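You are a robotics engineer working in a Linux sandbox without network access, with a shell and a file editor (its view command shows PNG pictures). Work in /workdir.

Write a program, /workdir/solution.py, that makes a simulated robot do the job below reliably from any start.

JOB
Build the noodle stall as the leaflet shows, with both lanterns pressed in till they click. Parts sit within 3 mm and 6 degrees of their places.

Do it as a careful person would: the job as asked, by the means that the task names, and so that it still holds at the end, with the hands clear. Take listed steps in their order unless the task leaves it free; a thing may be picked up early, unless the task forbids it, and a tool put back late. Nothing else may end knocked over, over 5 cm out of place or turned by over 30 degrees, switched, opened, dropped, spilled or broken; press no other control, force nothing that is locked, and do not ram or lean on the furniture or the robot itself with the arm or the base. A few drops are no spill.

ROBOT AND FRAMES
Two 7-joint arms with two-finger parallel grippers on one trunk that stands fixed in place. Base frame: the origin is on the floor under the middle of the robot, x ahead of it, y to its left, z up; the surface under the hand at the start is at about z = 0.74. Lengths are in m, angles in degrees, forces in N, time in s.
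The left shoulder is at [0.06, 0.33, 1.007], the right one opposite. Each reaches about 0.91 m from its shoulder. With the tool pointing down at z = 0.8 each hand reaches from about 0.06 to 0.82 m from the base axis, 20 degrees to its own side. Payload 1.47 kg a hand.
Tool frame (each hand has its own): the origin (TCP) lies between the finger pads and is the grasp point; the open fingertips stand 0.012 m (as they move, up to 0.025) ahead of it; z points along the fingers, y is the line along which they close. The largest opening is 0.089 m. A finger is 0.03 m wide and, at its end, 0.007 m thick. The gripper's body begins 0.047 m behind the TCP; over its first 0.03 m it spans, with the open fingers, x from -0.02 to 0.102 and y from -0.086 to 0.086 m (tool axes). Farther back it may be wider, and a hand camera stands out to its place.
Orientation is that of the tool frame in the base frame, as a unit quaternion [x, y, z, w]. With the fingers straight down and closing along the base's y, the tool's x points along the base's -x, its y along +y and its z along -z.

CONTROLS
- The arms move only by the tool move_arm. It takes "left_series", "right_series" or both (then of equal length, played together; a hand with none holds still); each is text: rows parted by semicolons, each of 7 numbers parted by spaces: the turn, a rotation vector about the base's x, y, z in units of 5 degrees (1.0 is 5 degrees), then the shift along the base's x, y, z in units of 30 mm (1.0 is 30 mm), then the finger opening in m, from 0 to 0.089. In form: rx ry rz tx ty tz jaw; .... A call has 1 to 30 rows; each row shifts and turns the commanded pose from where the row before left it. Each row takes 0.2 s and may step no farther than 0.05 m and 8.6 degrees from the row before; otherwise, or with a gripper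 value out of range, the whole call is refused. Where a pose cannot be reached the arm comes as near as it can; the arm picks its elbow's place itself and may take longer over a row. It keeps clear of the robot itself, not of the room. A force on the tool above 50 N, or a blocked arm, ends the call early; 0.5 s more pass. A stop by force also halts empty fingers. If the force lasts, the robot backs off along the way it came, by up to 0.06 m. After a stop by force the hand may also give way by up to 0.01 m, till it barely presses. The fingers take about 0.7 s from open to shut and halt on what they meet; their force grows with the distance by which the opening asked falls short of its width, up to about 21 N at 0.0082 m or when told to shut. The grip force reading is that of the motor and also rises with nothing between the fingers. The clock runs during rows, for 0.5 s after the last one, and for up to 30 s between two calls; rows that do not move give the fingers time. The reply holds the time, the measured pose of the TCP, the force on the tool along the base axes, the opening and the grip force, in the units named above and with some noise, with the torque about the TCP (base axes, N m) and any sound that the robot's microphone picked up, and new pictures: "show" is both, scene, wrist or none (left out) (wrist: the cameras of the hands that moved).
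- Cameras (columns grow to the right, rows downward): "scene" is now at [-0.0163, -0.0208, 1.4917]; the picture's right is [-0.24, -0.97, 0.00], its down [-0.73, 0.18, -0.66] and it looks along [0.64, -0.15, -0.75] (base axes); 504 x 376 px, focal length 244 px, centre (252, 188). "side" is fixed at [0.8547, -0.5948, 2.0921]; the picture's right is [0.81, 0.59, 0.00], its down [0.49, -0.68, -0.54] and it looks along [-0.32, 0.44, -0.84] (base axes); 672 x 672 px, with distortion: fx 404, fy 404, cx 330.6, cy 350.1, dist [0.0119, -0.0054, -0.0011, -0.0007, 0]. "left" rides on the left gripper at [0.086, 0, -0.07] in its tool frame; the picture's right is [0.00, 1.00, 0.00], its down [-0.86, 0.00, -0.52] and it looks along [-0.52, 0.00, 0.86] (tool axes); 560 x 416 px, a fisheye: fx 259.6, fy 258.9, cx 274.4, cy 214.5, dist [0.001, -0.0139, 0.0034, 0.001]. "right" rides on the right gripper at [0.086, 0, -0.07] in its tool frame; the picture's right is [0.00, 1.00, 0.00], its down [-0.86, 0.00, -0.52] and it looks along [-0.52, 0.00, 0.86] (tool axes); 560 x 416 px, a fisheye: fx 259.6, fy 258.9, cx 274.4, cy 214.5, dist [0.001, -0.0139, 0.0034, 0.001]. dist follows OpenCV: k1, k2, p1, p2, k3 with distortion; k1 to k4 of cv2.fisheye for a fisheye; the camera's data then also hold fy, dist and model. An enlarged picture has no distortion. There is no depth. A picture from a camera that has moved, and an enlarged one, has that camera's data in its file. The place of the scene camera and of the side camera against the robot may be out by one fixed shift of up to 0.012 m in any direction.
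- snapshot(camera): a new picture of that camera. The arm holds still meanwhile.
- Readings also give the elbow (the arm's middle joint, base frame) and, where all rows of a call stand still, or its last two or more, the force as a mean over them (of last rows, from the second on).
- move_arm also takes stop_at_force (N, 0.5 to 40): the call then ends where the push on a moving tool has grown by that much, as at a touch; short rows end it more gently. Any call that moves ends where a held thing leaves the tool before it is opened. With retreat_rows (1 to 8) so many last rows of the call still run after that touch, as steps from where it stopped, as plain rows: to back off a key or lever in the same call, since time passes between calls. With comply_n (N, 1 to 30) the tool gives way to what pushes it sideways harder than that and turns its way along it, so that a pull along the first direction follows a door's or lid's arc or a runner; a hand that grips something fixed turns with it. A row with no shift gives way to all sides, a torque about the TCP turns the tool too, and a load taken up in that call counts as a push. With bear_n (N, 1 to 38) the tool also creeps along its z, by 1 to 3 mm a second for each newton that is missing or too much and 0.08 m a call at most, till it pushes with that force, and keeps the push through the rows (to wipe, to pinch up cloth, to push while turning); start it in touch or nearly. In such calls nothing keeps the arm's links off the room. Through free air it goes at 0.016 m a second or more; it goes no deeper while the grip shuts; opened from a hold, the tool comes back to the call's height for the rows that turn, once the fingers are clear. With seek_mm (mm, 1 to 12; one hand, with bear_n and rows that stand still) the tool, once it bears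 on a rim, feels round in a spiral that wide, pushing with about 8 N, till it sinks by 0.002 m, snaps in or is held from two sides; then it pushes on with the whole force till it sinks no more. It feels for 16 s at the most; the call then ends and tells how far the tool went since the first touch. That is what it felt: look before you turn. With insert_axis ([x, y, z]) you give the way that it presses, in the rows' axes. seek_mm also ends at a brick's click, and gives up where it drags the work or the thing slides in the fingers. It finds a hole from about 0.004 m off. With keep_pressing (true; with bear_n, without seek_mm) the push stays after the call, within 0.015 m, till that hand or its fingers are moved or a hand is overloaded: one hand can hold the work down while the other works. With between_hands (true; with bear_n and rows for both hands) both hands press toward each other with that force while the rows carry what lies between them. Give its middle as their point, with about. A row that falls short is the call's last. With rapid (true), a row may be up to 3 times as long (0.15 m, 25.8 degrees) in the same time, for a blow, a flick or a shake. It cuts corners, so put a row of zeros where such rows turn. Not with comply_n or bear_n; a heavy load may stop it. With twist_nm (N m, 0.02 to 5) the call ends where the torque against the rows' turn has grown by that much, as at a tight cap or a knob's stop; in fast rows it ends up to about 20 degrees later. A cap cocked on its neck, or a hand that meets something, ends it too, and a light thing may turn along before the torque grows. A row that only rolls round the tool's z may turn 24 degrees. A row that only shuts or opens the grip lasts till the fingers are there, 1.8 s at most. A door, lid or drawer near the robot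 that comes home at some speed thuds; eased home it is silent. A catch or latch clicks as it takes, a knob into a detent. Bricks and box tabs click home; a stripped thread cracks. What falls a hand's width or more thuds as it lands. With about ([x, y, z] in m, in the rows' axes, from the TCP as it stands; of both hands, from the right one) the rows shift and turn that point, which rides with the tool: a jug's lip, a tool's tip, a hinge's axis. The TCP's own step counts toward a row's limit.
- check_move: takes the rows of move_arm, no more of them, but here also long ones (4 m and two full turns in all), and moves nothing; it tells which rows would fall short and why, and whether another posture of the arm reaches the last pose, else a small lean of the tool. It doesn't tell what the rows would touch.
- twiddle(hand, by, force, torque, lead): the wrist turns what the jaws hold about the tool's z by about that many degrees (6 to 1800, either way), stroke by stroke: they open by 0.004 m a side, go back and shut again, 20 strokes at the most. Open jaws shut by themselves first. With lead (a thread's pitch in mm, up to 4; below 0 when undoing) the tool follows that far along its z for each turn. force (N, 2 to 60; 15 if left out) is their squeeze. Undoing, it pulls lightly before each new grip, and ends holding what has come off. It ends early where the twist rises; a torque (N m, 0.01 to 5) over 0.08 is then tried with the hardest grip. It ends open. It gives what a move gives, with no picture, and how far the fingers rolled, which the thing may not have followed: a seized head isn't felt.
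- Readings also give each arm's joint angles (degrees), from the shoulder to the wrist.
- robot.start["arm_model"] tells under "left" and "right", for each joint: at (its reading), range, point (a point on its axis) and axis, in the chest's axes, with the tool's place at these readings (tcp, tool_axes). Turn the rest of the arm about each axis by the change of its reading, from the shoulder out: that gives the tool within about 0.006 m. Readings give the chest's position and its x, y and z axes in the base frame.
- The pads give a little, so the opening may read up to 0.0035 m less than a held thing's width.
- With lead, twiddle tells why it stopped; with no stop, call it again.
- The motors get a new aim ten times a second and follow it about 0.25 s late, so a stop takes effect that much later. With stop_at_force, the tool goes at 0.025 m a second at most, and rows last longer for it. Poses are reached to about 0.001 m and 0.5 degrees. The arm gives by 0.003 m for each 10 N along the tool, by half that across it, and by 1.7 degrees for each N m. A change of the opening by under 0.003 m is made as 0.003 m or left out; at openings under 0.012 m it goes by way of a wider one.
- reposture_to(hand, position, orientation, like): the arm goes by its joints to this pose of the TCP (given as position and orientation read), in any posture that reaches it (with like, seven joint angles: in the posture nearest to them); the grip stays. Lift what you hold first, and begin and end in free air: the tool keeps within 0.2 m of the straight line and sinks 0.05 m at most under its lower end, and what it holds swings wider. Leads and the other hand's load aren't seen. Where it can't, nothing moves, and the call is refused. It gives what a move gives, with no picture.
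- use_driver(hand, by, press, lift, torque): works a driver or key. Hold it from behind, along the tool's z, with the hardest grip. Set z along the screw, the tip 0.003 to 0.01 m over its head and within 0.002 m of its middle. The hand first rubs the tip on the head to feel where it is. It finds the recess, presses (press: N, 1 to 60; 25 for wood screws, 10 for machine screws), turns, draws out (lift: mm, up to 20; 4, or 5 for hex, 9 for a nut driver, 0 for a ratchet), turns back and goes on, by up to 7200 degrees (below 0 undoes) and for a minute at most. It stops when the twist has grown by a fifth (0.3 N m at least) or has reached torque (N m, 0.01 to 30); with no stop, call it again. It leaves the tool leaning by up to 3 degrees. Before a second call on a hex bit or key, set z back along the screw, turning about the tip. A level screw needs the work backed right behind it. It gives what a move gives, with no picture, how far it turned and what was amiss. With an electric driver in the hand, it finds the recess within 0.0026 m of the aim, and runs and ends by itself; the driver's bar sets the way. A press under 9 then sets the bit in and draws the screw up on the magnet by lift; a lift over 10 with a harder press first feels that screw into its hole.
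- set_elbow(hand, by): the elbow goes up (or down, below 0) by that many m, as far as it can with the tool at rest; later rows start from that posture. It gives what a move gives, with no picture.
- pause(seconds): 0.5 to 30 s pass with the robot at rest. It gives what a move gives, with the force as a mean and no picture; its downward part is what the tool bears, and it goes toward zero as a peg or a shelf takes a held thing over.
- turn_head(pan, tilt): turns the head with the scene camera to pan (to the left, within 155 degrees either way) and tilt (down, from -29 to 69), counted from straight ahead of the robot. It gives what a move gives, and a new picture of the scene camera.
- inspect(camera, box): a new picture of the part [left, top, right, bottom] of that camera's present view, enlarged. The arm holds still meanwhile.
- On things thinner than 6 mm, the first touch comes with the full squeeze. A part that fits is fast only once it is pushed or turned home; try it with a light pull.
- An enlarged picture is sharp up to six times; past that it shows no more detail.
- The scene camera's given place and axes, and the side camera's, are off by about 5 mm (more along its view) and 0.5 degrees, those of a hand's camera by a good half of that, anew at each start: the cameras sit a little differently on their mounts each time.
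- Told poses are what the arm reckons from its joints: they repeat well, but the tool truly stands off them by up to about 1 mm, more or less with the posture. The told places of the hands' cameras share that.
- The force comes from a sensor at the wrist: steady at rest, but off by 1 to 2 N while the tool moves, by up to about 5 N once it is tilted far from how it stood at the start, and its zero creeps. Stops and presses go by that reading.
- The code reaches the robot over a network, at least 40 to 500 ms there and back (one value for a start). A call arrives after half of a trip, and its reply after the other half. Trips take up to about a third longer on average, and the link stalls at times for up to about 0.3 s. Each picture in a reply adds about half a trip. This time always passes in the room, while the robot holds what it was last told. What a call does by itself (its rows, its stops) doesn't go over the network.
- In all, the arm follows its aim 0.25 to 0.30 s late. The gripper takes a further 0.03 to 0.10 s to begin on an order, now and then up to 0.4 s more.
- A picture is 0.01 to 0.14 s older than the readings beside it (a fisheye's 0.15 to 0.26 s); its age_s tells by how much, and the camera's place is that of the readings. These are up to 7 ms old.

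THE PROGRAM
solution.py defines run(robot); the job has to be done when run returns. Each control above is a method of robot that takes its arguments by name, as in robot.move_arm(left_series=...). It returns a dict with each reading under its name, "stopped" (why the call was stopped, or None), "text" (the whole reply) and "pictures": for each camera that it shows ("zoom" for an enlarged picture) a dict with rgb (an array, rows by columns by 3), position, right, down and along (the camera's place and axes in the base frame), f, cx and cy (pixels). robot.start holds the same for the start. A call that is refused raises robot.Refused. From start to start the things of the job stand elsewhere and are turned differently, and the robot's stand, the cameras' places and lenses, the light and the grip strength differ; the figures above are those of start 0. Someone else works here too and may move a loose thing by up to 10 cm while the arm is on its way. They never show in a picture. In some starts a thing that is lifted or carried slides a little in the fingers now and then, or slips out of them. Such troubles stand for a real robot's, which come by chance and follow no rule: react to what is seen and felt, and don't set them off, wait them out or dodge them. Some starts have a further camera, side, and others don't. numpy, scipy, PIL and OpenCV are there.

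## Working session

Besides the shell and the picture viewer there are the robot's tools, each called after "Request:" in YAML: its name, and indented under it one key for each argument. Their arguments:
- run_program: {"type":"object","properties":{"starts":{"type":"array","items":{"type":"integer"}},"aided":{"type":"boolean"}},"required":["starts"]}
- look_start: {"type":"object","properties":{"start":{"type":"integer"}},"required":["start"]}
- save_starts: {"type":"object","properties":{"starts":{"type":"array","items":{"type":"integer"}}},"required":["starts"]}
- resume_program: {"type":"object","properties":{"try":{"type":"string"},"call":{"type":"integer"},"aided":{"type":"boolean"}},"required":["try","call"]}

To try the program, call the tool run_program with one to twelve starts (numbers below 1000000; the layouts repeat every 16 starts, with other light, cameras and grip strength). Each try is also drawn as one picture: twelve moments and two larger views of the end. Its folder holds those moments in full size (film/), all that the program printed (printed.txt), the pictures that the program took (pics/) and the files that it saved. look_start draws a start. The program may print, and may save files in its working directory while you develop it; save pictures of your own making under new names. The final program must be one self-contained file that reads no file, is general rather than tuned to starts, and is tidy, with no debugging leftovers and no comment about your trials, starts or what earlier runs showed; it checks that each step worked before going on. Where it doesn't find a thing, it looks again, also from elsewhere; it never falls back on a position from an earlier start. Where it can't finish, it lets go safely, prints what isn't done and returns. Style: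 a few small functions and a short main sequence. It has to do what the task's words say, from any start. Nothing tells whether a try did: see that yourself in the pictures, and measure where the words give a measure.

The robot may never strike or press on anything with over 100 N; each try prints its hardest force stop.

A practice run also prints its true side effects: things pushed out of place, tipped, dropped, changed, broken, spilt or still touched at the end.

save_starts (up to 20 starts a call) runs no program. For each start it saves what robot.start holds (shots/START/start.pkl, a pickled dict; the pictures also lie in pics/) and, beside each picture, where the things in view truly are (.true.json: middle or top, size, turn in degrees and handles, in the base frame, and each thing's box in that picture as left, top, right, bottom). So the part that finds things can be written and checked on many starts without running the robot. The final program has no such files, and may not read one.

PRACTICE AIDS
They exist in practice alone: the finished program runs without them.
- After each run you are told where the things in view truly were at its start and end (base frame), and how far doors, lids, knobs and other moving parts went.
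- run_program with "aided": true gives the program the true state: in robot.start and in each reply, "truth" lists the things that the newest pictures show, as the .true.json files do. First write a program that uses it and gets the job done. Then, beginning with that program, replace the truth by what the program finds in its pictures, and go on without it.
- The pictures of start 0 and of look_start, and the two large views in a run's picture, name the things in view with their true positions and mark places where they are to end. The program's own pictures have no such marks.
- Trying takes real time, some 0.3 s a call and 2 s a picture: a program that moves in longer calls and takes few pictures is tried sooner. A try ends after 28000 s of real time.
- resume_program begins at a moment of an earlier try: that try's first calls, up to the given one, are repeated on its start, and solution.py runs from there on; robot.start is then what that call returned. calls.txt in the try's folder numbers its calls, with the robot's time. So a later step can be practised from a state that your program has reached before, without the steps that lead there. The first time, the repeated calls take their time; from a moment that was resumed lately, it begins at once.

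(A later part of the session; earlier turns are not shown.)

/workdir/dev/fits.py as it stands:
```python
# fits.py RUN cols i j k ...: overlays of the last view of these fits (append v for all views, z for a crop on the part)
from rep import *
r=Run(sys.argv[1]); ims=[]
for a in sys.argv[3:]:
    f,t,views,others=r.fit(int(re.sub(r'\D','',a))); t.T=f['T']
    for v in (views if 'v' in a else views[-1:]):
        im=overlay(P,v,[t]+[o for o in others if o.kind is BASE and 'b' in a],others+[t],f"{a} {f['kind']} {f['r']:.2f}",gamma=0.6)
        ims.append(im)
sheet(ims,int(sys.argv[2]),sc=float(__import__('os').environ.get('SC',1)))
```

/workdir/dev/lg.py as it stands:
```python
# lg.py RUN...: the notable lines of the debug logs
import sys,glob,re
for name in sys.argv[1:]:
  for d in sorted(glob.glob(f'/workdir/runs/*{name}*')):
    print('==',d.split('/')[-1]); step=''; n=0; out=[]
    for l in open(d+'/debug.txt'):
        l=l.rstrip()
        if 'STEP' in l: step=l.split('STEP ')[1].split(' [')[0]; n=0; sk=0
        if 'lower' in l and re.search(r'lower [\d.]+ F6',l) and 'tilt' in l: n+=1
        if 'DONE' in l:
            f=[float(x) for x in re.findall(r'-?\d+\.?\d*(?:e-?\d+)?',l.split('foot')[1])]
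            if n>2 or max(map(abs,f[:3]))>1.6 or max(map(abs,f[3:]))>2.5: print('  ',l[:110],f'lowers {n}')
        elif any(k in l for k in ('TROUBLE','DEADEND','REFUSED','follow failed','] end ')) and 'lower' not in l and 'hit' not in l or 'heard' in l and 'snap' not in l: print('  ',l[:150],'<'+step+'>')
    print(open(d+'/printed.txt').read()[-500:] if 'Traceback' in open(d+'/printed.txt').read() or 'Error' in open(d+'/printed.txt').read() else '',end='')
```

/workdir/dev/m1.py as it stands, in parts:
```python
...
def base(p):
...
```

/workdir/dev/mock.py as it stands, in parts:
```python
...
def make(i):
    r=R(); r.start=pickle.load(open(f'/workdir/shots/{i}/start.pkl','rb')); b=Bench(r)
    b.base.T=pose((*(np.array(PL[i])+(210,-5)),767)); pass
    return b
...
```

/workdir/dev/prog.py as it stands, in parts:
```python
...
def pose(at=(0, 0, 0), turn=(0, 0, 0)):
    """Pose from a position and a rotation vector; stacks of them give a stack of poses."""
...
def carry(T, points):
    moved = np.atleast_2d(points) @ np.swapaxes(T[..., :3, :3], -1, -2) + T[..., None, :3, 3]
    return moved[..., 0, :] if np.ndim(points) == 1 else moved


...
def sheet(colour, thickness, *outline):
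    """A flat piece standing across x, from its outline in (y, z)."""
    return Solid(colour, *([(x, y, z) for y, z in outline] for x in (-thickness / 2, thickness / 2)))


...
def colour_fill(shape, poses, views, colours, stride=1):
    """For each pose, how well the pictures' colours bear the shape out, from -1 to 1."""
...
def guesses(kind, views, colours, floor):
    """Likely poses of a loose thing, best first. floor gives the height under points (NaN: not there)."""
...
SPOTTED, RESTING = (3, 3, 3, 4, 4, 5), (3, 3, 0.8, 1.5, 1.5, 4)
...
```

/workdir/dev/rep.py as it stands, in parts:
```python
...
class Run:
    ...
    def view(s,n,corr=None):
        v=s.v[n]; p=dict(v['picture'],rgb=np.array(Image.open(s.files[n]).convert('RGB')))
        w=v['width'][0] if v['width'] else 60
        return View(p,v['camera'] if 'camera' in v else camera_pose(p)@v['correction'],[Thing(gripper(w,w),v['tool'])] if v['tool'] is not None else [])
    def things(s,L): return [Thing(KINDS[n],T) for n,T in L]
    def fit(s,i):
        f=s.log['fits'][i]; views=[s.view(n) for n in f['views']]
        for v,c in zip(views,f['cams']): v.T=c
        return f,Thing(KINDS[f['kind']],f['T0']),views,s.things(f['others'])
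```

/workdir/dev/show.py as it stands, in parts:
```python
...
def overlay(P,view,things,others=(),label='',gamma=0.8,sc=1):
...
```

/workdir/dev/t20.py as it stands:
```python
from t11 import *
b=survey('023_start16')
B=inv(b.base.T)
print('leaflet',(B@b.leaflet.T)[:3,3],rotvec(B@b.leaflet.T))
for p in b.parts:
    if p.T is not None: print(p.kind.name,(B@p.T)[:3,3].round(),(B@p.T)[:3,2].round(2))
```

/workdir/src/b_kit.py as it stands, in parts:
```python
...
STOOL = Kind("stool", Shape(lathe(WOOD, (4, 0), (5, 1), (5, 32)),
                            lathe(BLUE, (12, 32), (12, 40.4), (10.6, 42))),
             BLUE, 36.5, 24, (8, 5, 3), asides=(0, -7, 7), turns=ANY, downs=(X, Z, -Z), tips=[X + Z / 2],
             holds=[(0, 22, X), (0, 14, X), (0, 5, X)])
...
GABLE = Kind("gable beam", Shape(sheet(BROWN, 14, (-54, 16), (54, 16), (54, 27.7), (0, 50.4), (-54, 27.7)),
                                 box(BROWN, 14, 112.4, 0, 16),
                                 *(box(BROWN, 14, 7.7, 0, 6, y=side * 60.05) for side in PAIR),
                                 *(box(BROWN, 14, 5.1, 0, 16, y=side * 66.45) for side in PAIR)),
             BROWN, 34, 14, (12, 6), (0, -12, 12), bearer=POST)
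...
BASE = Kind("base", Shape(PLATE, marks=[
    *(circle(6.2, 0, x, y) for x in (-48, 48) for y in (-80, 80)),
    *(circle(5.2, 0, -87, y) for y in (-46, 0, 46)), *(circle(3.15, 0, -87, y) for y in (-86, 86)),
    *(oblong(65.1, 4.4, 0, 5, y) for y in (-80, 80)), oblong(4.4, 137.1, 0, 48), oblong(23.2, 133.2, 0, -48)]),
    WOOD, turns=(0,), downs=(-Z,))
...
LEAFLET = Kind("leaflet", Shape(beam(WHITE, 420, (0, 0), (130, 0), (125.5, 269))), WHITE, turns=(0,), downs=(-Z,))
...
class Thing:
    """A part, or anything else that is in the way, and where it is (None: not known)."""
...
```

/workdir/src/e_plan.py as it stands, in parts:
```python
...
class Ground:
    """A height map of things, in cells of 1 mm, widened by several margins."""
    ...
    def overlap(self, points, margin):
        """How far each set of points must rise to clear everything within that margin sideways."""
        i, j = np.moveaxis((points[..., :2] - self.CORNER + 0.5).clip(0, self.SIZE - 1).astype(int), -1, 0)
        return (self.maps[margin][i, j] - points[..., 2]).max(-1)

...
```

```bash
cd /workdir/dev; python3 lg.py 024_start20 024_start22 | grep -v "counter plank does not go in" | cut -c1-170 | head -30; awk '/STEP stool/{f++} f>=3{print; if(++n>60) exit}' ../runs/024_start21/debug.txt | cut -c1-190
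```

```text
== 024_start20
   [643|397]   DONE window wall foot [-1.24 -0.34 -0.76] rot [-0.41 -1.77 -0.1 ] lowers 6
   [759|473]   DONE post foot [-0.42  3.84 -0.85] rot [1.41 0.04 0.02] lowers 2
   [2410|1616]   DEADEND the counter plank could not be put in <counter plank>
   [2983|1954] end 3975s real <sign>
== 024_start22
   [725|388]   DONE post foot [-0.52  3.42 -0.14] rot [1.36 0.02 0.03] lowers 2
   [1793|1051]   DEADEND there is no way to grip the counter plank <counter plank>
   [2247|1259]   DONE lantern foot [0.74 0.78 0.75] rot [ 0.57 -0.51 -0.11] lowers 3
   [2449|1361]   TROUBLE the gable beam does not go in <gable beam>
   [2553|1421]   DONE gable beam foot [-0.48  0.17  0.26] rot [-0.15 -0.23  0.26] lowers 9
   [2826|1582] end 3523s real <sign>
[461|208] STEP stool [-87. -46. -12.] tilt 0.0 yaw 0.0
[461|208]   plan post [  55. -225.  -18.] tilt 0.0 yaw 0.0 cost 18.2 final False 22s
[508|213]     !  | right hand out of reach, approached as far as the arm can: row 1
[508|213]       elbow moved tool [-0.4 -0.7 -0.5] [65.3, -62.6, -78.5, 157.6, 47.9, -26.0, 75.4] [70.7, -29.2, -110.7, 155.6, -56.7, -29.9, 174.7]
[508|213]       joints right [  71.  -29. -111.  156.  -57.  -30.  175.]
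[508|214]   fit#72 post [65] 0.98 moved [2.5 0.9 0.5] [-0.1  0.3  0.3]
[516|218]     shut right 12.0 [  36.3 -229.5   96.9] tilt 60.0 yaw -164.3 roll 150 f [-1.  -1.1  1. ]
[521|220]     !  | right hand out of reach, approached as far as the arm can: row 1
[521|220]       elbow moved tool [-0.  -0.1 -0.1] [72.9, -38.9, -110.6, 158.3, -39.1, -28.6, 151.9] [85.3, -28.4, -125.5, 154.7, -55.0, -36.7, 171.8]
[534|223]     follow failed right want [ -60.4 -205.6   32.7] tilt 30.0 yaw -82.5 at [ -47.6 -202.9   49.1] tilt 30.7 yaw -83.1 [67.0, -3.1, -67.5, 149.4, -56.5, 40.7, 129.0] [ 4.5  1.9 40.2
[534|223]   TROUBLE the right arm did not get through
[537|224]     follow failed right want [ -47.6 -202.9   79.1] tilt 30.7 yaw -83.1 at [ -59.7 -207.7   63.3] tilt 30.0 yaw -83.2 [65.9, -12.7, -66.1, 149.9, -59.7, 49.9, 129.3] [ 0.   1.  -0.
[552|228]     !  | right hand out of reach, approached as far as the arm can: row 1
[552|228]       elbow moved tool [ 0.3 -0.  -0. ] [70.0, -42.6, -105.7, 159.8, -29.3, -26.4, 142.3] [84.0, -29.1, -123.9, 155.1, -54.0, -35.9, 170.5]
[552|228]       joints right [  84.  -29. -124.  155.  -54.  -36.  170.]
[555|230]     lower 18.0 F6: went 18.0 hit False f [-0.7 -1.1  0.9] [  57.2 -223.7  -10.5] tilt 0.4 yaw 0.3
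[559|231]     lower 12.0 F4: went 11.6 hit False f [-1.2 -1.2  1.8] [  57.4 -225.   -22.1] tilt 0.4 yaw 0.1
[566|235]   plan post [  57.4 -225.   -22.1] tilt 0.4 yaw 0.1 cost 17.9 final False 18s
[585|236]     !  | right hand out of reach, approached as far as the arm can: row 1
[585|236]       elbow moved tool [-0.   0.1 -0.1] [62.6, -39.7, -98.2, 159.2, -35.9, -22.0, 152.1] [68.7, -30.3, -108.1, 155.3, -56.6, -28.3, 174.2]
[598|241]       joints right [ 18. -11. -39. 149. 114.  28.  36.]
[598|242]   fit#73 post [66] 0.08 moved [ 0.2 -1.1 -0. ] [ 0.2  0.1 -0. ]
[598|242]   plan post [  57.4 -225.   -22.1] tilt 0.4 yaw 0.1 cost 17.8 final False 21s
[631|246]       joints right [ 30. -13. -50. 149. 114.  25.  35.]
[631|247]   fit#74 post [67] 0.08 moved [-0.5 -1.4  0. ] [-0.   0.4 -0.1]
[631|247]   plan post [  57.4 -225.   -22.1] tilt 0.4 yaw 0.1 cost 17.8 final False 13s
[656|251]       joints right [ 43. -18. -63. 148. 115.  20.  31.]
[656|252]   fit#75 post [68] 0.09 moved [ 0.  -1.5 -0. ] [ 0.2  0.2 -0.1]
[656|252]   plan post [  57.4 -225.   -22.1] tilt 0.4 yaw 0.1 cost 17.8 final False 15s
[683|256]       joints right [ 48. -22. -67. 147. 116.  17.  27.]
[683|257]   fit#76 post [69] 0.09 moved [-0.  -2.2 -0. ] [ 0.5  0.4 -0.1]
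[683|257]   plan post [  57.4 -225.   -22.1] tilt 0.4 yaw 0.1 cost 17.8 final False 13s
[707|261]       off by [ 0.03 -1.22 -1.48] [50.8, -23.8, -69.7, 146.7, 116.6, 15.1, 26.1]
[709|262]       joints right [ 43. -18. -63. 148. 115.  20.  31.]
[709|263]   fit#77 post [70] 0.10 moved [-0.2 -1.6 -0. ] [ 0.1  0.3 -0.1]
[709|263]   TROUBLE the stool does not stay in its place
[713|265]   plan post [  57.4 -225.   -22.1] tilt 0.4 yaw 0.1 cost 17.8 final False 14s
[732|268]       joints right [ 32. -14. -52. 149. 114.  24.  35.]
[732|269]   fit#78 post [71] 0.10 moved [ 0.1 -1.2  0. ] [ 0.1  0.1 -0. ]
[732|269]   plan post [  57.4 -225.   -22.1] tilt 0.4 yaw 0.1 cost 17.8 final False 20s
[763|273]       joints right [ 44. -19. -64. 148. 114.  20.  31.]
[763|274]   fit#79 post [72] 0.10 moved [ 0.1 -2.2 -0. ] [ 0.6  0.4 -0.1]
[763|274]   plan post [  57.4 -225.   -22.1] tilt 0.4 yaw 0.1 cost 17.8 final False 20s
[795|278]       joints right [ 50. -23. -68. 147. 116.  16.  27.]
[795|279]   fit#80 post [73] 0.10 moved [-0.  -1.9  0. ] [ 0.4  0.3 -0.1]
[795|279]   plan post [  57.4 -225.   -22.1] tilt 0.4 yaw 0.1 cost 17.8 final False 19s
[827|284]       joints right [ 44. -19. -63. 148. 115.  19.  31.]
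[827|285]   fit#81 post [74] 0.09 moved [-0.3 -2.  -0. ] [ 0.4  0.5 -0.1]
[827|285]   plan post [  57.4 -225.   -22.1] tilt 0.4 yaw 0.1 cost 17.8 final False 12s
[851|289]       joints right [ 48. -22. -67. 147. 115.  17.  29.]
[851|290]   fit#82 post [75] 0.10 moved [ 0.3 -2.  -0. ] [ 0.5  0.3 -0.1]
[851|290]   TROUBLE the stool does not stay in its place
[856|292]   plan post [  57.4 -225.   -22.1] tilt 0.4 yaw 0.1 cost 17.8 final False 12s
[880|297]       joints right [ 42. -18. -62. 148. 115.  21.  31.]
[880|298]   fit#83 post [76] 0.09 moved [ 0. -1.  0.] [-0.1  0.1 -0. ]
[880|298]   plan post [  57.4 -225.   -22.1] tilt 0.4 yaw 0.1 cost 17.8 final False 14s
[905|302]       joints right [ 48. -21. -67. 147. 116.  17.  28.]
[905|303]   fit#84 post [77] 0.13 moved [-1.  -2.1 -0.4] [ 0.2  0.4 -0.2]
[905|303]   plan post [  57.4 -225.   -22.1] tilt 0.4 yaw 0.1 cost 17.8 final False 11s
[929|308]       joints right [ 42. -18. -62. 148. 114.  21.  32.]
[929|309]   fit#85 post [78] 0.10 moved [ 0.4 -1.1 -0. ] [ 0.2  0.1 -0. ]
```

```bash
cd /workdir/dev; head -24 ../runs/024_start21/debug.txt | cut -c1-150; sed -i "s/survey('023_start16')/survey(sys.argv[1])/" t20.py; python3 t20.py 024_start21 | head -12
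```

```text
[16|6]       off by [1.67 1.02 2.04] [-42.2, -31.2, -10.6, 132.9, 10.9, 89.4, 54.5]
[57|25] calibrated right [1.35 1.09 0.38] [ 0.38 -0.25 -0.04] base [ 474.84 -206.77  766.95] [-0.02  0.03 -0.01]
[84|32]       joints left [-89. -28. 141.  98.  20.  61. 105.]
[91|35]       joints left [-102.  -46.  151.   67.   24.   60.   34.]
[98|38]       joints left [-109.  -30.  150.   96.   16.   47.   -9.]
[105|41]       joints left [-96. -50. 151.  63.  -4.  74. -69.]
[111|44]       joints left [-104.  -26.  149.   99.   15.   59. -125.]
[111|45] calibrated left [ 0.73  1.37 -1.58] [0.24 0.05 0.  ] base [ 474.84 -206.77  766.95] [-0.02  0.03 -0.01]
[118|47]       joints left [ -97.  -34.  150.   77.   42.   65. -136.]
[131|51]       off by [ 0.21 -1.04 -1.56] [-158.4, 62.3, 130.3, 132.6, -22.2, 94.3, 95.7]
[132|52]     !  | left hand out of reach, approached as far as the arm can: row 1
[132|52]       elbow moved tool [ 0.3 -0.   0.4] [-158.4, 62.3, 130.3, 132.6, -22.2, 94.3, 95.7] [-172.0, 50.1, 135.2, 133.5, -12.4, 89.7, 83.1]
[137|53]       untwist left [-172.   50.  135.  134.  -12.   90.   83.] [-13. -38. -32. 134.  -0.  88.  68.]
[176|76]   find#0 roof 19 [ -8.8 290.5 -17.4] tilt 0.2 yaw -0.3
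[176|76]   find#1 counter block 19 [-150.9    4.9  -19.1] tilt 0.3 yaw -0.1
[176|76]   find#2 gable beam 19 False
[176|76]   find#3 gable beam 19 False
[176|76]   find#4 lantern 19 [  41.1 -365.1  -15.4] tilt 82.0 yaw -96.3
[176|76]   find#5 lantern 19 [-127.5 -488.4  -25.3] tilt 81.8 yaw 52.5
[176|76]   find#6 stool 19 [  13.6 -166.5  -17.7] tilt 1.3 yaw 24.8
[176|76]   find#7 stool 19 [  71.9 -413.4  -18.1] tilt 0.4 yaw 30.7
[176|76]   find#8 stool 19 [ 177.4 -311.4  -28.3] tilt 1.9 yaw -40.2
[176|76]   find#9 pot 19 [-201.2 -214.3  -18.7] tilt 1.3 yaw -11.2
[176|76] STEP counter block [-48.   0. -12.] tilt 0.0 yaw 0.0
leaflet [172.5 103.  -27.5] [ 0.   0.1 -8.9]
roof [ -9. 290. -17.] [-0.  0.  1.]
counter block [-151.    5.  -19.] [0. 0. 1.]
lantern [  41. -365.  -15.] [-0.7 -0.7  0.1]
lantern [-128. -488.  -25.] [1.  0.2 0.1]
stool [  14. -166.  -18.] [0. 0. 1.]
stool [  72. -413.  -18.] [-0.  0.  1.]
stool [ 177. -311.  -28.] [-0.  0.  1.]
pot [-201. -214.  -19.] [0. 0. 1.]
counter plank [-210.    5.   -8.] [0. 0. 1.]
curtain [-163. -270.  -18.] [0. 0. 1.]
menu wall [-115.  300.  -18.] [0. 0. 1.]
```

```bash
cd /workdir/dev; awk '/STEP stool/{f++} f>=1&&f<3{print}' ../runs/024_start21/debug.txt | grep -v "fit#" | cut -c1-170 | head -50; cat > t21.py <<'E'
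from rep import *
r=Run('024_start21'); f=r.log['finds'][2]; views=[r.view(n) for n in f['views']]
ims=[overlay(P,v,r.things([o for o in f['others'] if o[0] not in('bench','shoulder')]),[],str(i),gamma=0.7) for i,v in enumerate(views[:4])]
sheet(ims,2,sc=0.8)
E
python3 t21.py
```

```text
[264|111] STEP stool [-87.   0. -12.] tilt 0.0 yaw 0.0
[306|124]     shut right 23.6 [ 177.2 -309.1   26.3] tilt 0.4 yaw 95.0 roll -118 f [0.  0.2 0.3]
[315|127]       off by [-1.76 -0.17  1.56] [15.7, -11.7, 5.1, 151.4, 1.4, 40.5, 19.3]
[315|127]       joints right [ 16. -12.   5. 151.   1.  40.  19.]
[315|129]     corrected right [ 0.13 -1.55 -0.7 ] [-0.1   0.09 -0.14]
[315|131]   sight foot [-2.09 -0.75 38.43] rot [ 0.61 -0.24 -0.  ] | seat 
[322|133]     lower 11.4 F6: went 11.7 hit False f [-0.2  0.2  0. ] [-86.5   0.   14.6] tilt 0.6 yaw -135.2
[322|137]   sight foot [-0.77 -0.39 26.02] rot [-0.28  0.16 -0.08] | seat 
[331|140]     lower 21.0 F6: went 6.6 hit True f [0.1 0.  0.5] [-87.8   0.1  -1.7] tilt 0.1 yaw -135.1
[338|145]       relax from f [-1.2 -0.3  6.9] went [-0.29  0.2   1.1 ] [-0.11  0.11 -0.  ]
[338|145]     press (7,) went [ 0.16  0.09 -9.7 ] f [ 0.3 -0.1 -0.2] [-87.7   0.2 -11.4] tilt 0.1 yaw -135.1
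[338|149]   sight foot [-2.55  0.39 -0.23] rot [-0.09  2.02  0.06] | seat 
[348|157]   DONE stool foot [-0.71  0.49  0.35] rot [0.12 0.7  0.03]
[348|157] STEP stool [-87.  46. -12.] tilt 0.0 yaw 0.0
[374|165]     shut right 0.0 [   7.7 -158.3   37.9] tilt 10.1 yaw 129.3 roll -119 f [0.5 0.5 0.1]
[374|165]   TROUBLE the fingers missed the stool
[388|170]   find#10 stool 51 [  12.  -185.7  -13.7] tilt 79.1 yaw -116.8
[416|181]     shut right 23.6 [  57.6 -421.1   35.4] tilt 29.3 yaw -150.1 roll 61 f [-0.2 -0.8  1.1]
[437|187]       joints right [ 49.  -6.  -5. 150. -45.  46. -56.]
[437|191]   sight foot [-3.38  0.29 34.21] rot [-1.02  1.07  0.04] | seat 
[451|196]     lower 21.0 F6: went 16.6 hit True f [0.5 1.1 0.9] [-87.3  46.3 -11.3] tilt 0.3 yaw -44.8
[451|200]   sight foot [ 1.05 -0.65  0.41] rot [-0.01 -0.69 -0.08] | seat 
[461|208]   DONE stool foot [0.08 0.21 0.9 ] rot [-0.21 -0.04 -0.09]
```

View /workdir/v.png

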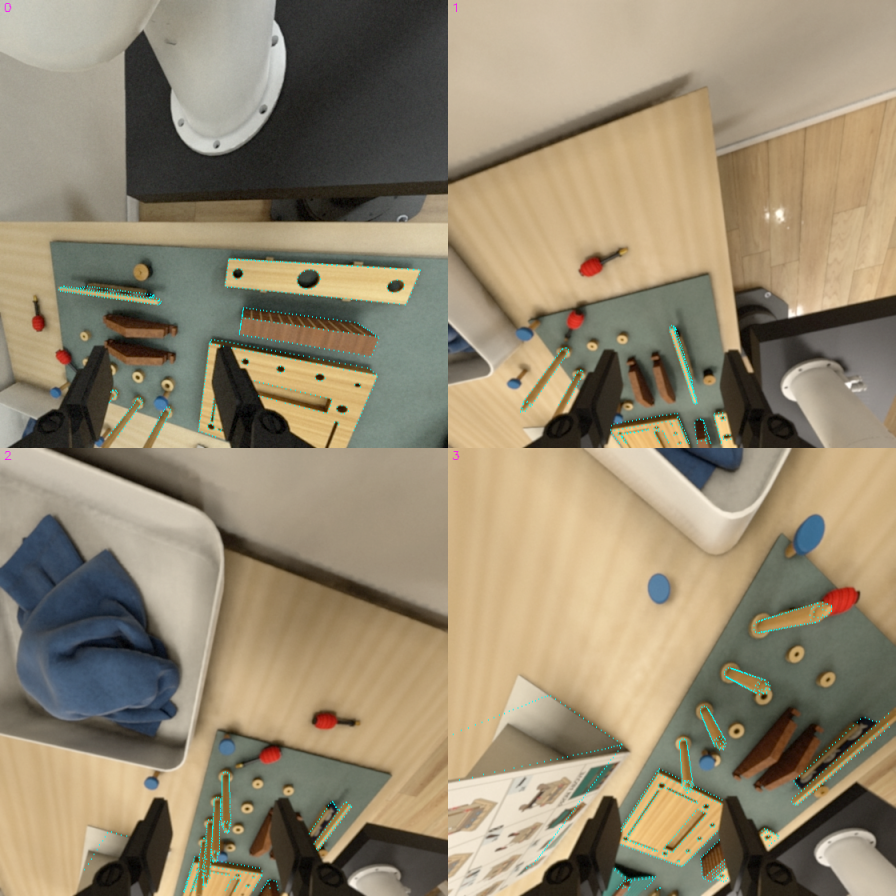

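```bash
cd /workdir/dev; grep -n "348|157" -A8 ../runs/024_start21/debug.txt | cut -c1-170 | head -14; sed -n 155,170p ../runs/024_start21/calls.txt | cut -c1-200
```

```text
56:[348|157]   fit#51 stool [46, 47, 48, 49] 0.81 moved [ 1.  -0.   0.6] [ 0.2 -1.3 -0.3]
57:[348|157]   DONE stool foot [-0.71  0.49  0.35] rot [0.12 0.7  0.03]
58:[348|157] STEP stool [-87.  46. -12.] tilt 0.0 yaw 0.0
59-[361|160]   fit#52 stool [50] 0.79 moved [ 0.2 -0.6  0.5] [ 0.8 -0.5 -0.2]
60-[374|165]     shut right 0.0 [   7.7 -158.3   37.9] tilt 10.1 yaw 129.3 roll -119 f [0.5 0.5 0.1]
61-[374|165]   TROUBLE the fingers missed the stool
62-[388|170]   find#10 stool 51 [  12.  -185.7  -13.7] tilt 79.1 yaw -116.8
63-[403|174]   fit#53 stool [52] 0.81 moved [0.7 0.  0.8] [-0.   0.6 -0.8]
64-[416|181]     shut right 23.6 [  57.6 -421.1   35.4] tilt 29.3 yaw -150.1 roll 61 f [-0.2 -0.8  1.1]
65-[437|187]       joints right [ 49.  -6.  -5. 150. -45.  46. -56.]
66-[437|191]   fit#57 stool [53, 54, 55, 56] 0.81 moved [-0.7  0.2 -0.1] [-1.   1.2 -0.1]
155 349.2 s inspect
156 349.9 s inspect
157 350.5 s inspect
158 355.3 s check_move
159 361.0 s move_arm
160 361.3 s inspect
161 363.0 s move_arm
162 364.3 s move_arm
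163 369.4 s move_arm
164 372.0 s move_arm
165 373.6 s move_arm
166 374.9 s move_arm
167 377.9 s move_arm
168 383.1 s check_move
169 387.5 s move_arm
170 387.8 s inspect
```

```bash
cd /workdir/dev; cat > t21.py <<'E'
from rep import *
import mock
r=Run('024_start21'); f=r.log['finds'][2]; views=[r.view(n) for n in f['views']]
others=r.things(f['others']); b=mock.make(5); b.base.T=[t for t in others if t.kind is BASE][0].T; b.leaflet.T=[t for t in others if t.kind is LEAFLET][0].T
colours=[v.colours(others) for v in views]; B=inv(b.base.T)
g=Ground(others,740)
for T in guesses(GABLE,views,colours,b.floor)[:10]:
    t=Thing(GABLE,T); f0=colour_fill(t.shape,T[None],views,colours)[0]; ov=np.mean(g.overlap(carry(T,t.shape.skin)[:,None],2)>5); s=fit(t,views,others,SPOTTED)
    print((B@T)[:3,3].round(),(B@T)[:3,1].round(2),(B@T)[:3,2].round(1),f'{f0:.2f} ov {ov:.2f} fit {s:.2f}',colour_fill(t.shape,t.T[None],views,colours),(B@t.T)[:3,3].round())
t=Thing(GABLE,b.base.T@pose((-60,-225,-18))); print('true',colour_fill(t.shape,t.T[None],views,colours),fit(t,views,others,SPOTTED))
pal=np.array([(230,190,90),(120,60,20),(40,80,220),(230,20,20),(0,160,160),(0,0,0),(255,255,255),(90,110,90),(200,170,150),(255,0,255)],np.uint8)
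ims=[Image.fromarray(pal[colours[i]]) for i in (0,3)]
ims+=[overlay(P,r.view(n),[Thing(STOOL,r.log['fits'][52]['T'])],[],str(n),gamma=0.7) for n in (50,51)]
sheet([np.array(i) for i in ims],2,sc=0.8)
E
python3 t21.py
```

```text
[ -83. -226.  -18.] [0.5 0.9 0. ] [-0. -0.  1.] 0.64 ov 0.00 fit 0.36 [0.6] [ -83. -227.  -18.]
[ -62. -246.  -18.] [0.1 1.  0. ] [-0. -0.  1.] 0.56 ov 0.00 fit 0.45 [0.7] [ -62. -237.  -21.]
[ -78. -230.  -18.] [-0.5  0.9 -0. ] [-0. -0.  1.] 0.56 ov 0.00 fit 0.35 [0.5] [ -79. -229.  -19.]
[-104. -213.  -11.] [0.7 0.7 0. ] [ 0.7 -0.7  0. ] 0.55 ov 0.00 fit 0.37 [0.5] [-103. -211.  -10.]
[-106. -211.  -11.] [0.7 0.7 0. ] [ 0.7 -0.7  0. ] 0.55 ov 0.00 fit 0.35 [0.5] [-109. -209.  -10.]
[-107. -209.  -11.] [0.8 0.6 0. ] [ 0.6 -0.8  0. ] 0.55 ov 0.01 fit 0.36 [0.5] [-109. -205.  -10.]
[ -96. -218.  -11.] [0.5 0.9 0. ] [ 0.9 -0.5  0. ] 0.53 ov 0.00 fit 0.39 [0.5] [ -98. -218.  -11.]
[ -79. -239.  -11.] [-0.5 -0.9 -0. ] [-0.9  0.5 -0. ] 0.51 ov 0.00 fit 0.36 [0.5] [ -78. -236.  -10.]
[ -75. -233.  -11.] [-0.5 -0.8 -0. ] [-0.9  0.5 -0. ] 0.50 ov 0.00 fit 0.41 [0.4] [ -72. -233.  -10.]
[-105. -227.  -18.] [0.8 0.6 0. ] [-0. -0.  1.] 0.49 ov 0.05 fit 0.32 [0.5] [-105. -223.  -19.]
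true [0.7] 0.6797153024911032
```

View /workdir/v.png

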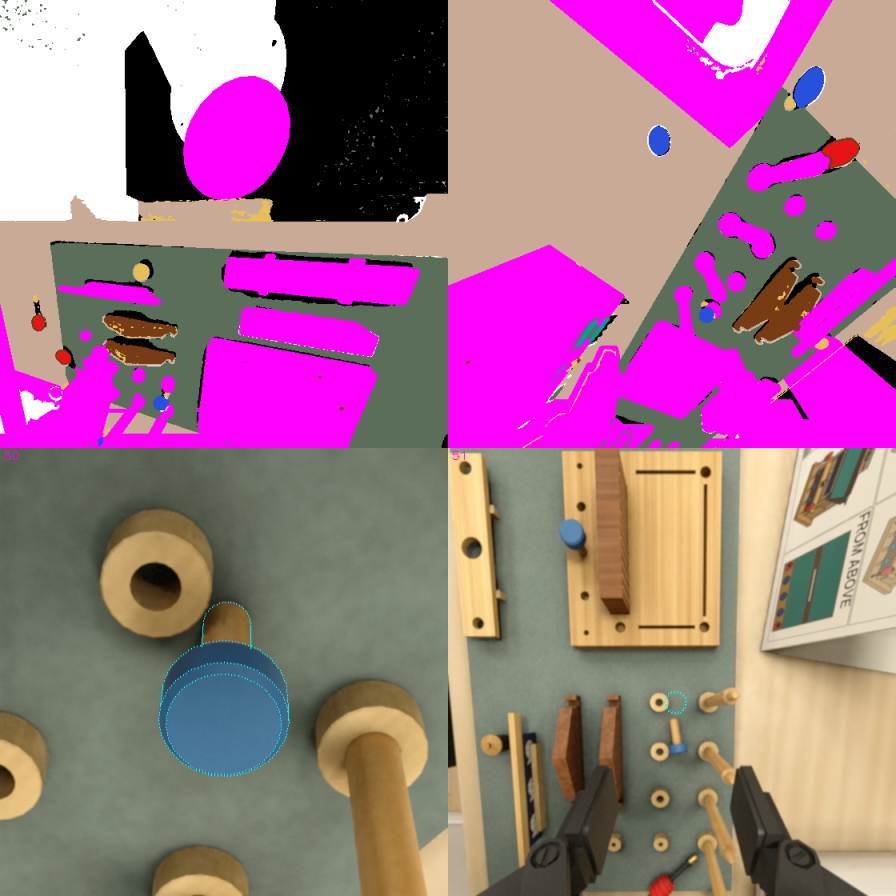

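```bash
cd /workdir/dev; awk '/STEP window/{f++} /STEP post/{exit} f>=1{print}' ../runs/024_start20/debug.txt | cut -c1-170 | head -60
```

```text
[451|256] STEP window wall [  5. -80. -12.] tilt 0.0 yaw 90.0
[459|259]   fit#106 window wall [93] 0.97 moved [-0.  -0.8 -2.3] [ 0.2 -0.   0. ]
[470|266]     shut right 4.0 [-163.   248.9   56.8] tilt 0.3 yaw 89.9 roll -30 f [ 0.4 -0.2 -0.2]
[478|269]       joints right [-0. 22. 11. 90. -4. 68. 12.]
[478|273]   fit#110 window wall [94, 95, 96, 97] 0.81 moved [-0.2  0.8  2. ] [-0.1  0.4 -0. ]
[478|273]   sight foot [ -0.31  -0.51 123.05] rot [-0.18  0.59  0.07] | seat 
[486|275]     lower 96.4 F6: went 96.0 hit False f [ 0.2 -0.2 -0.1] [  5.4 -80.9  15. ] tilt 0.2 yaw -89.9
[486|279]   sight foot [ 0.31 -0.09 27.14] rot [ 0.83 -0.02  0.08] | seat 
[496|282]     lower 21.0 F6: went 16.7 hit True f [ 0.3 -0.1  0.3] [  5.1 -79.3 -11.6] tilt 0.1 yaw -90.0
[496|286]   sight foot [-0.    0.69  0.12] rot [-0.1   0.05 -0.73] | seat 
[504|294]   fit#125 window wall [106, 107, 108, 109] 0.72 moved [0.  1.  0.1] [-0.8 -0.1 -0.2]
[504|294]   DONE window wall foot [0.17 0.73 0.21] rot [-0.87 -0.07 -0.95]
[504|294] STEP window wall [  5.  80. -12.] tilt 0.0 yaw 90.0
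[512|297]   fit#126 window wall [110] 0.88 moved [-0.9 -6.5 -0.4] [-3.4 -0.3 -0.2]
[515|300]   fit#127 window wall [111] 0.87 moved [ 0.3 -2.3 -1.1] [-2.7  0.1  0.1]
[518|302]       off by [ 0.84 -1.7  -0.5 ] [37.1, 50.6, 29.1, 62.0, -26.1, 78.1, -25.3]
[526|307]     shut right 4.0 [-163.5  341.6   58.4] tilt 6.1 yaw 89.9 roll -24 f [ 1.5 -0.8 -0.2]
[534|310]       joints right [13. 32. 15. 76. -8. 73. 29.]
[534|314]   fit#131 window wall [112, 113, 114, 115] 0.64 moved [-1.5  0.8 -5. ] [-0.1 -2.6  0.2]
[534|314]   fit#132 window wall [112, 113, 114, 115] 0.67 moved [-0.4 -0.  -1.3] [-0.1  2.1  0. ]
[534|314]   fit#133 window wall [112, 113, 114, 115] 0.63 moved [-1.5  0.8 -6.1] [-0.2 -3.   0.4]
[534|314]   fit#134 window wall [112, 113, 114, 115] 0.67 moved [-0.6  0.  -0.2] [-0.1  2.1 -0.1]
[534|314]   fit#135 window wall [112, 113, 114, 115] 0.66 moved [-2.3  0.8 -7.7] [-0.3  1.   0.3]
[534|314]   fit#136 window wall [112, 113, 114, 115] 0.64 moved [-0.5  0.  -0.2] [ 0.1 -2.5 -0. ]
[534|314]   sight foot [ -2.07   0.86 115.57] rot [-0.1  -0.63  0.18] | seat 
[542|316]     lower 88.5 F6: went 88.4 hit False f [ 0.1 -0.4 -0.2] [ 4.5 80.7 15.5] tilt 0.2 yaw -89.8
[542|320]   fit#140 window wall [116, 117, 118, 119] 0.67 moved [-2.6 -0.   1.5] [ 0.  -1.2 -0.1]
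[542|320]   fit#142 window wall [116, 117, 118, 119] 0.67 moved [-2.8 -0.   1.3] [ 0.  -1.1 -0.1]
[542|320]   fit#144 window wall [116, 117, 118, 119] 0.68 moved [-2.7 -0.   1.1] [-0.  -0.5 -0.2]
[542|320]   sight foot [-1.72  0.68 29.26] rot [ 0.04 -1.29  0.04] | seat 
[554|325]     lower 21.0 F6: went 12.7 hit True f [ 0.1 -0.4  0.5] [ 4.6 80.  -7.5] tilt 0.2 yaw -90.0
[559|329]       relax from f [-0.8 -0.5  6.5] went [-1.2 -1.   0.2] [0.12 0.34 0.11]
[559|329]     press (7,) went [-1.1 -0.6 -0. ] f [0.5 0.1 0.9] [ 3.4 79.4 -7.4] tilt 0.1 yaw -89.8
[561|334]   fit#149 window wall [120, 121, 122, 123] 0.63 moved [-1.2 -0.4 -1.3] [ 0.4 -0.  -0.5]
[561|334]   fit#151 window wall [120, 121, 122, 123] 0.62 moved [-2.6 -0.3 -2.7] [ 0.7 -6.5 -0.2]
[561|334]   fit#152 window wall [120, 121, 122, 123] 0.63 moved [-0.  -0.3 -1.9] [ 0.  -0.9  0.5]
[561|334]   fit#153 window wall [120, 121, 122, 123] 0.61 moved [-2.7 -0.3 -2.4] [ 0.6 -6.  -0.2]
[561|334]   fit#154 window wall [120, 121, 122, 123] 0.62 moved [-0.3 -0.3 -2.3] [-0.  -2.3  0.5]
[561|334]   sight foot [-1.64 -0.62 19.1 ] rot [ 0.86 -0.42 -0.05] | seat 
[570|337]     lower 21.0 F6: went 12.8 hit True f [ 0.1 -0.4  0.4] [ 5.1 80.4 -7.9] tilt 0.3 yaw -90.1
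[576|341]       relax from f [-1.5 -1.1  6.4] went [-1.6 -1.1 -0. ] [ 0.12  0.46 -0.  ]
[576|341]     press (7,) went [-1.6 -0.9 -0.3] f [0.3 0.2 0.7] [ 3.5 79.9 -8.2] tilt 0.2 yaw -90.2
[578|346]   fit#158 window wall [124, 125, 126, 127] 0.64 moved [-1.  -0.3 -1.7] [-0.3 -0.   0.1]
[578|346]   fit#160 window wall [124, 125, 126, 127] 0.64 moved [-1.1 -0.3 -1.5] [-0.2 -0.7  0.2]
[578|346]   fit#161 window wall [124, 125, 126, 127] 0.62 moved [ 0.9 -0.1 -1.4] [ 0.2 -2.2  0.2]
[578|346]   fit#162 window wall [124, 125, 126, 127] 0.61 moved [-0.6 -0.4 -2.8] [ 0.  -3.6  0.4]
[578|346]   fit#163 window wall [124, 125, 126, 127] 0.62 moved [ 0.7  0.1 -1.5] [ 0.7 -1.3 -0.4]
[578|346]   sight foot [-2.89 -0.85 18.54] rot [-0.31 -0.17 -0.05] | seat 
[589|351]     lower 21.0 F6: went 14.6 hit True f [ 0.1 -0.5  0.3] [ 6.  80.  -9.7] tilt 0.2 yaw -89.9
[595|355]       relax from f [-1.1 -0.8  6.4] went [-1.7 -0.4  0.1] [-0.23  0.23 -0.11]
[595|355]     press (7,) went [-1.4 -0.4 -0. ] f [0.8 0.3 0.9] [ 4.3 79.2 -9.6] tilt 0.1 yaw -90.1
[595|359]   fit#167 window wall [128, 129, 130, 131] 0.65 moved [-2.4 -0.1 -2.3] [-0.1 -1.4  0.5]
[595|359]   fit#168 window wall [128, 129, 130, 131] 0.64 moved [-2.2 -0.  -1.3] [ 0.2 -0.  -0.4]
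[595|359]   fit#169 window wall [128, 129, 130, 131] 0.68 moved [-4.1 -0.1 -2.2] [-0.  -3.8  0.5]
[595|359]   fit#170 window wall [128, 129, 130, 131] 0.65 moved [-0.7 -0.  -0.6] [-0.1  0.3  0. ]
[595|359]   fit#171 window wall [128, 129, 130, 131] 0.62 moved [-4.2 -0.1 -4.2] [ 0.3 -6.2  0.2]
[595|359]   fit#172 window wall [128, 129, 130, 131] 0.63 moved [-2.6 -0.  -1.8] [-0.1  0.5 -0.1]
[595|359]   sight foot [-3.51 -0.65 -1.4 ] rot [ 0.09 -1.33  0.02] | seat 
[600|364]   fit#176 window wall [132, 133, 134, 135] 0.72 moved [0.8 0.1 1.6] [ 0.1 -2.9 -0. ]
[600|364]   fit#177 window wall [132, 133, 134, 135] 0.72 moved [ 0.1 -0.  -0.6] [ 0.  -1.1  0.1]
```

```bash
cd /workdir/dev; python3 fits.py 024_start20 3 126 127 140v 2>&1 | tail -3
```

```text
(no output)
```

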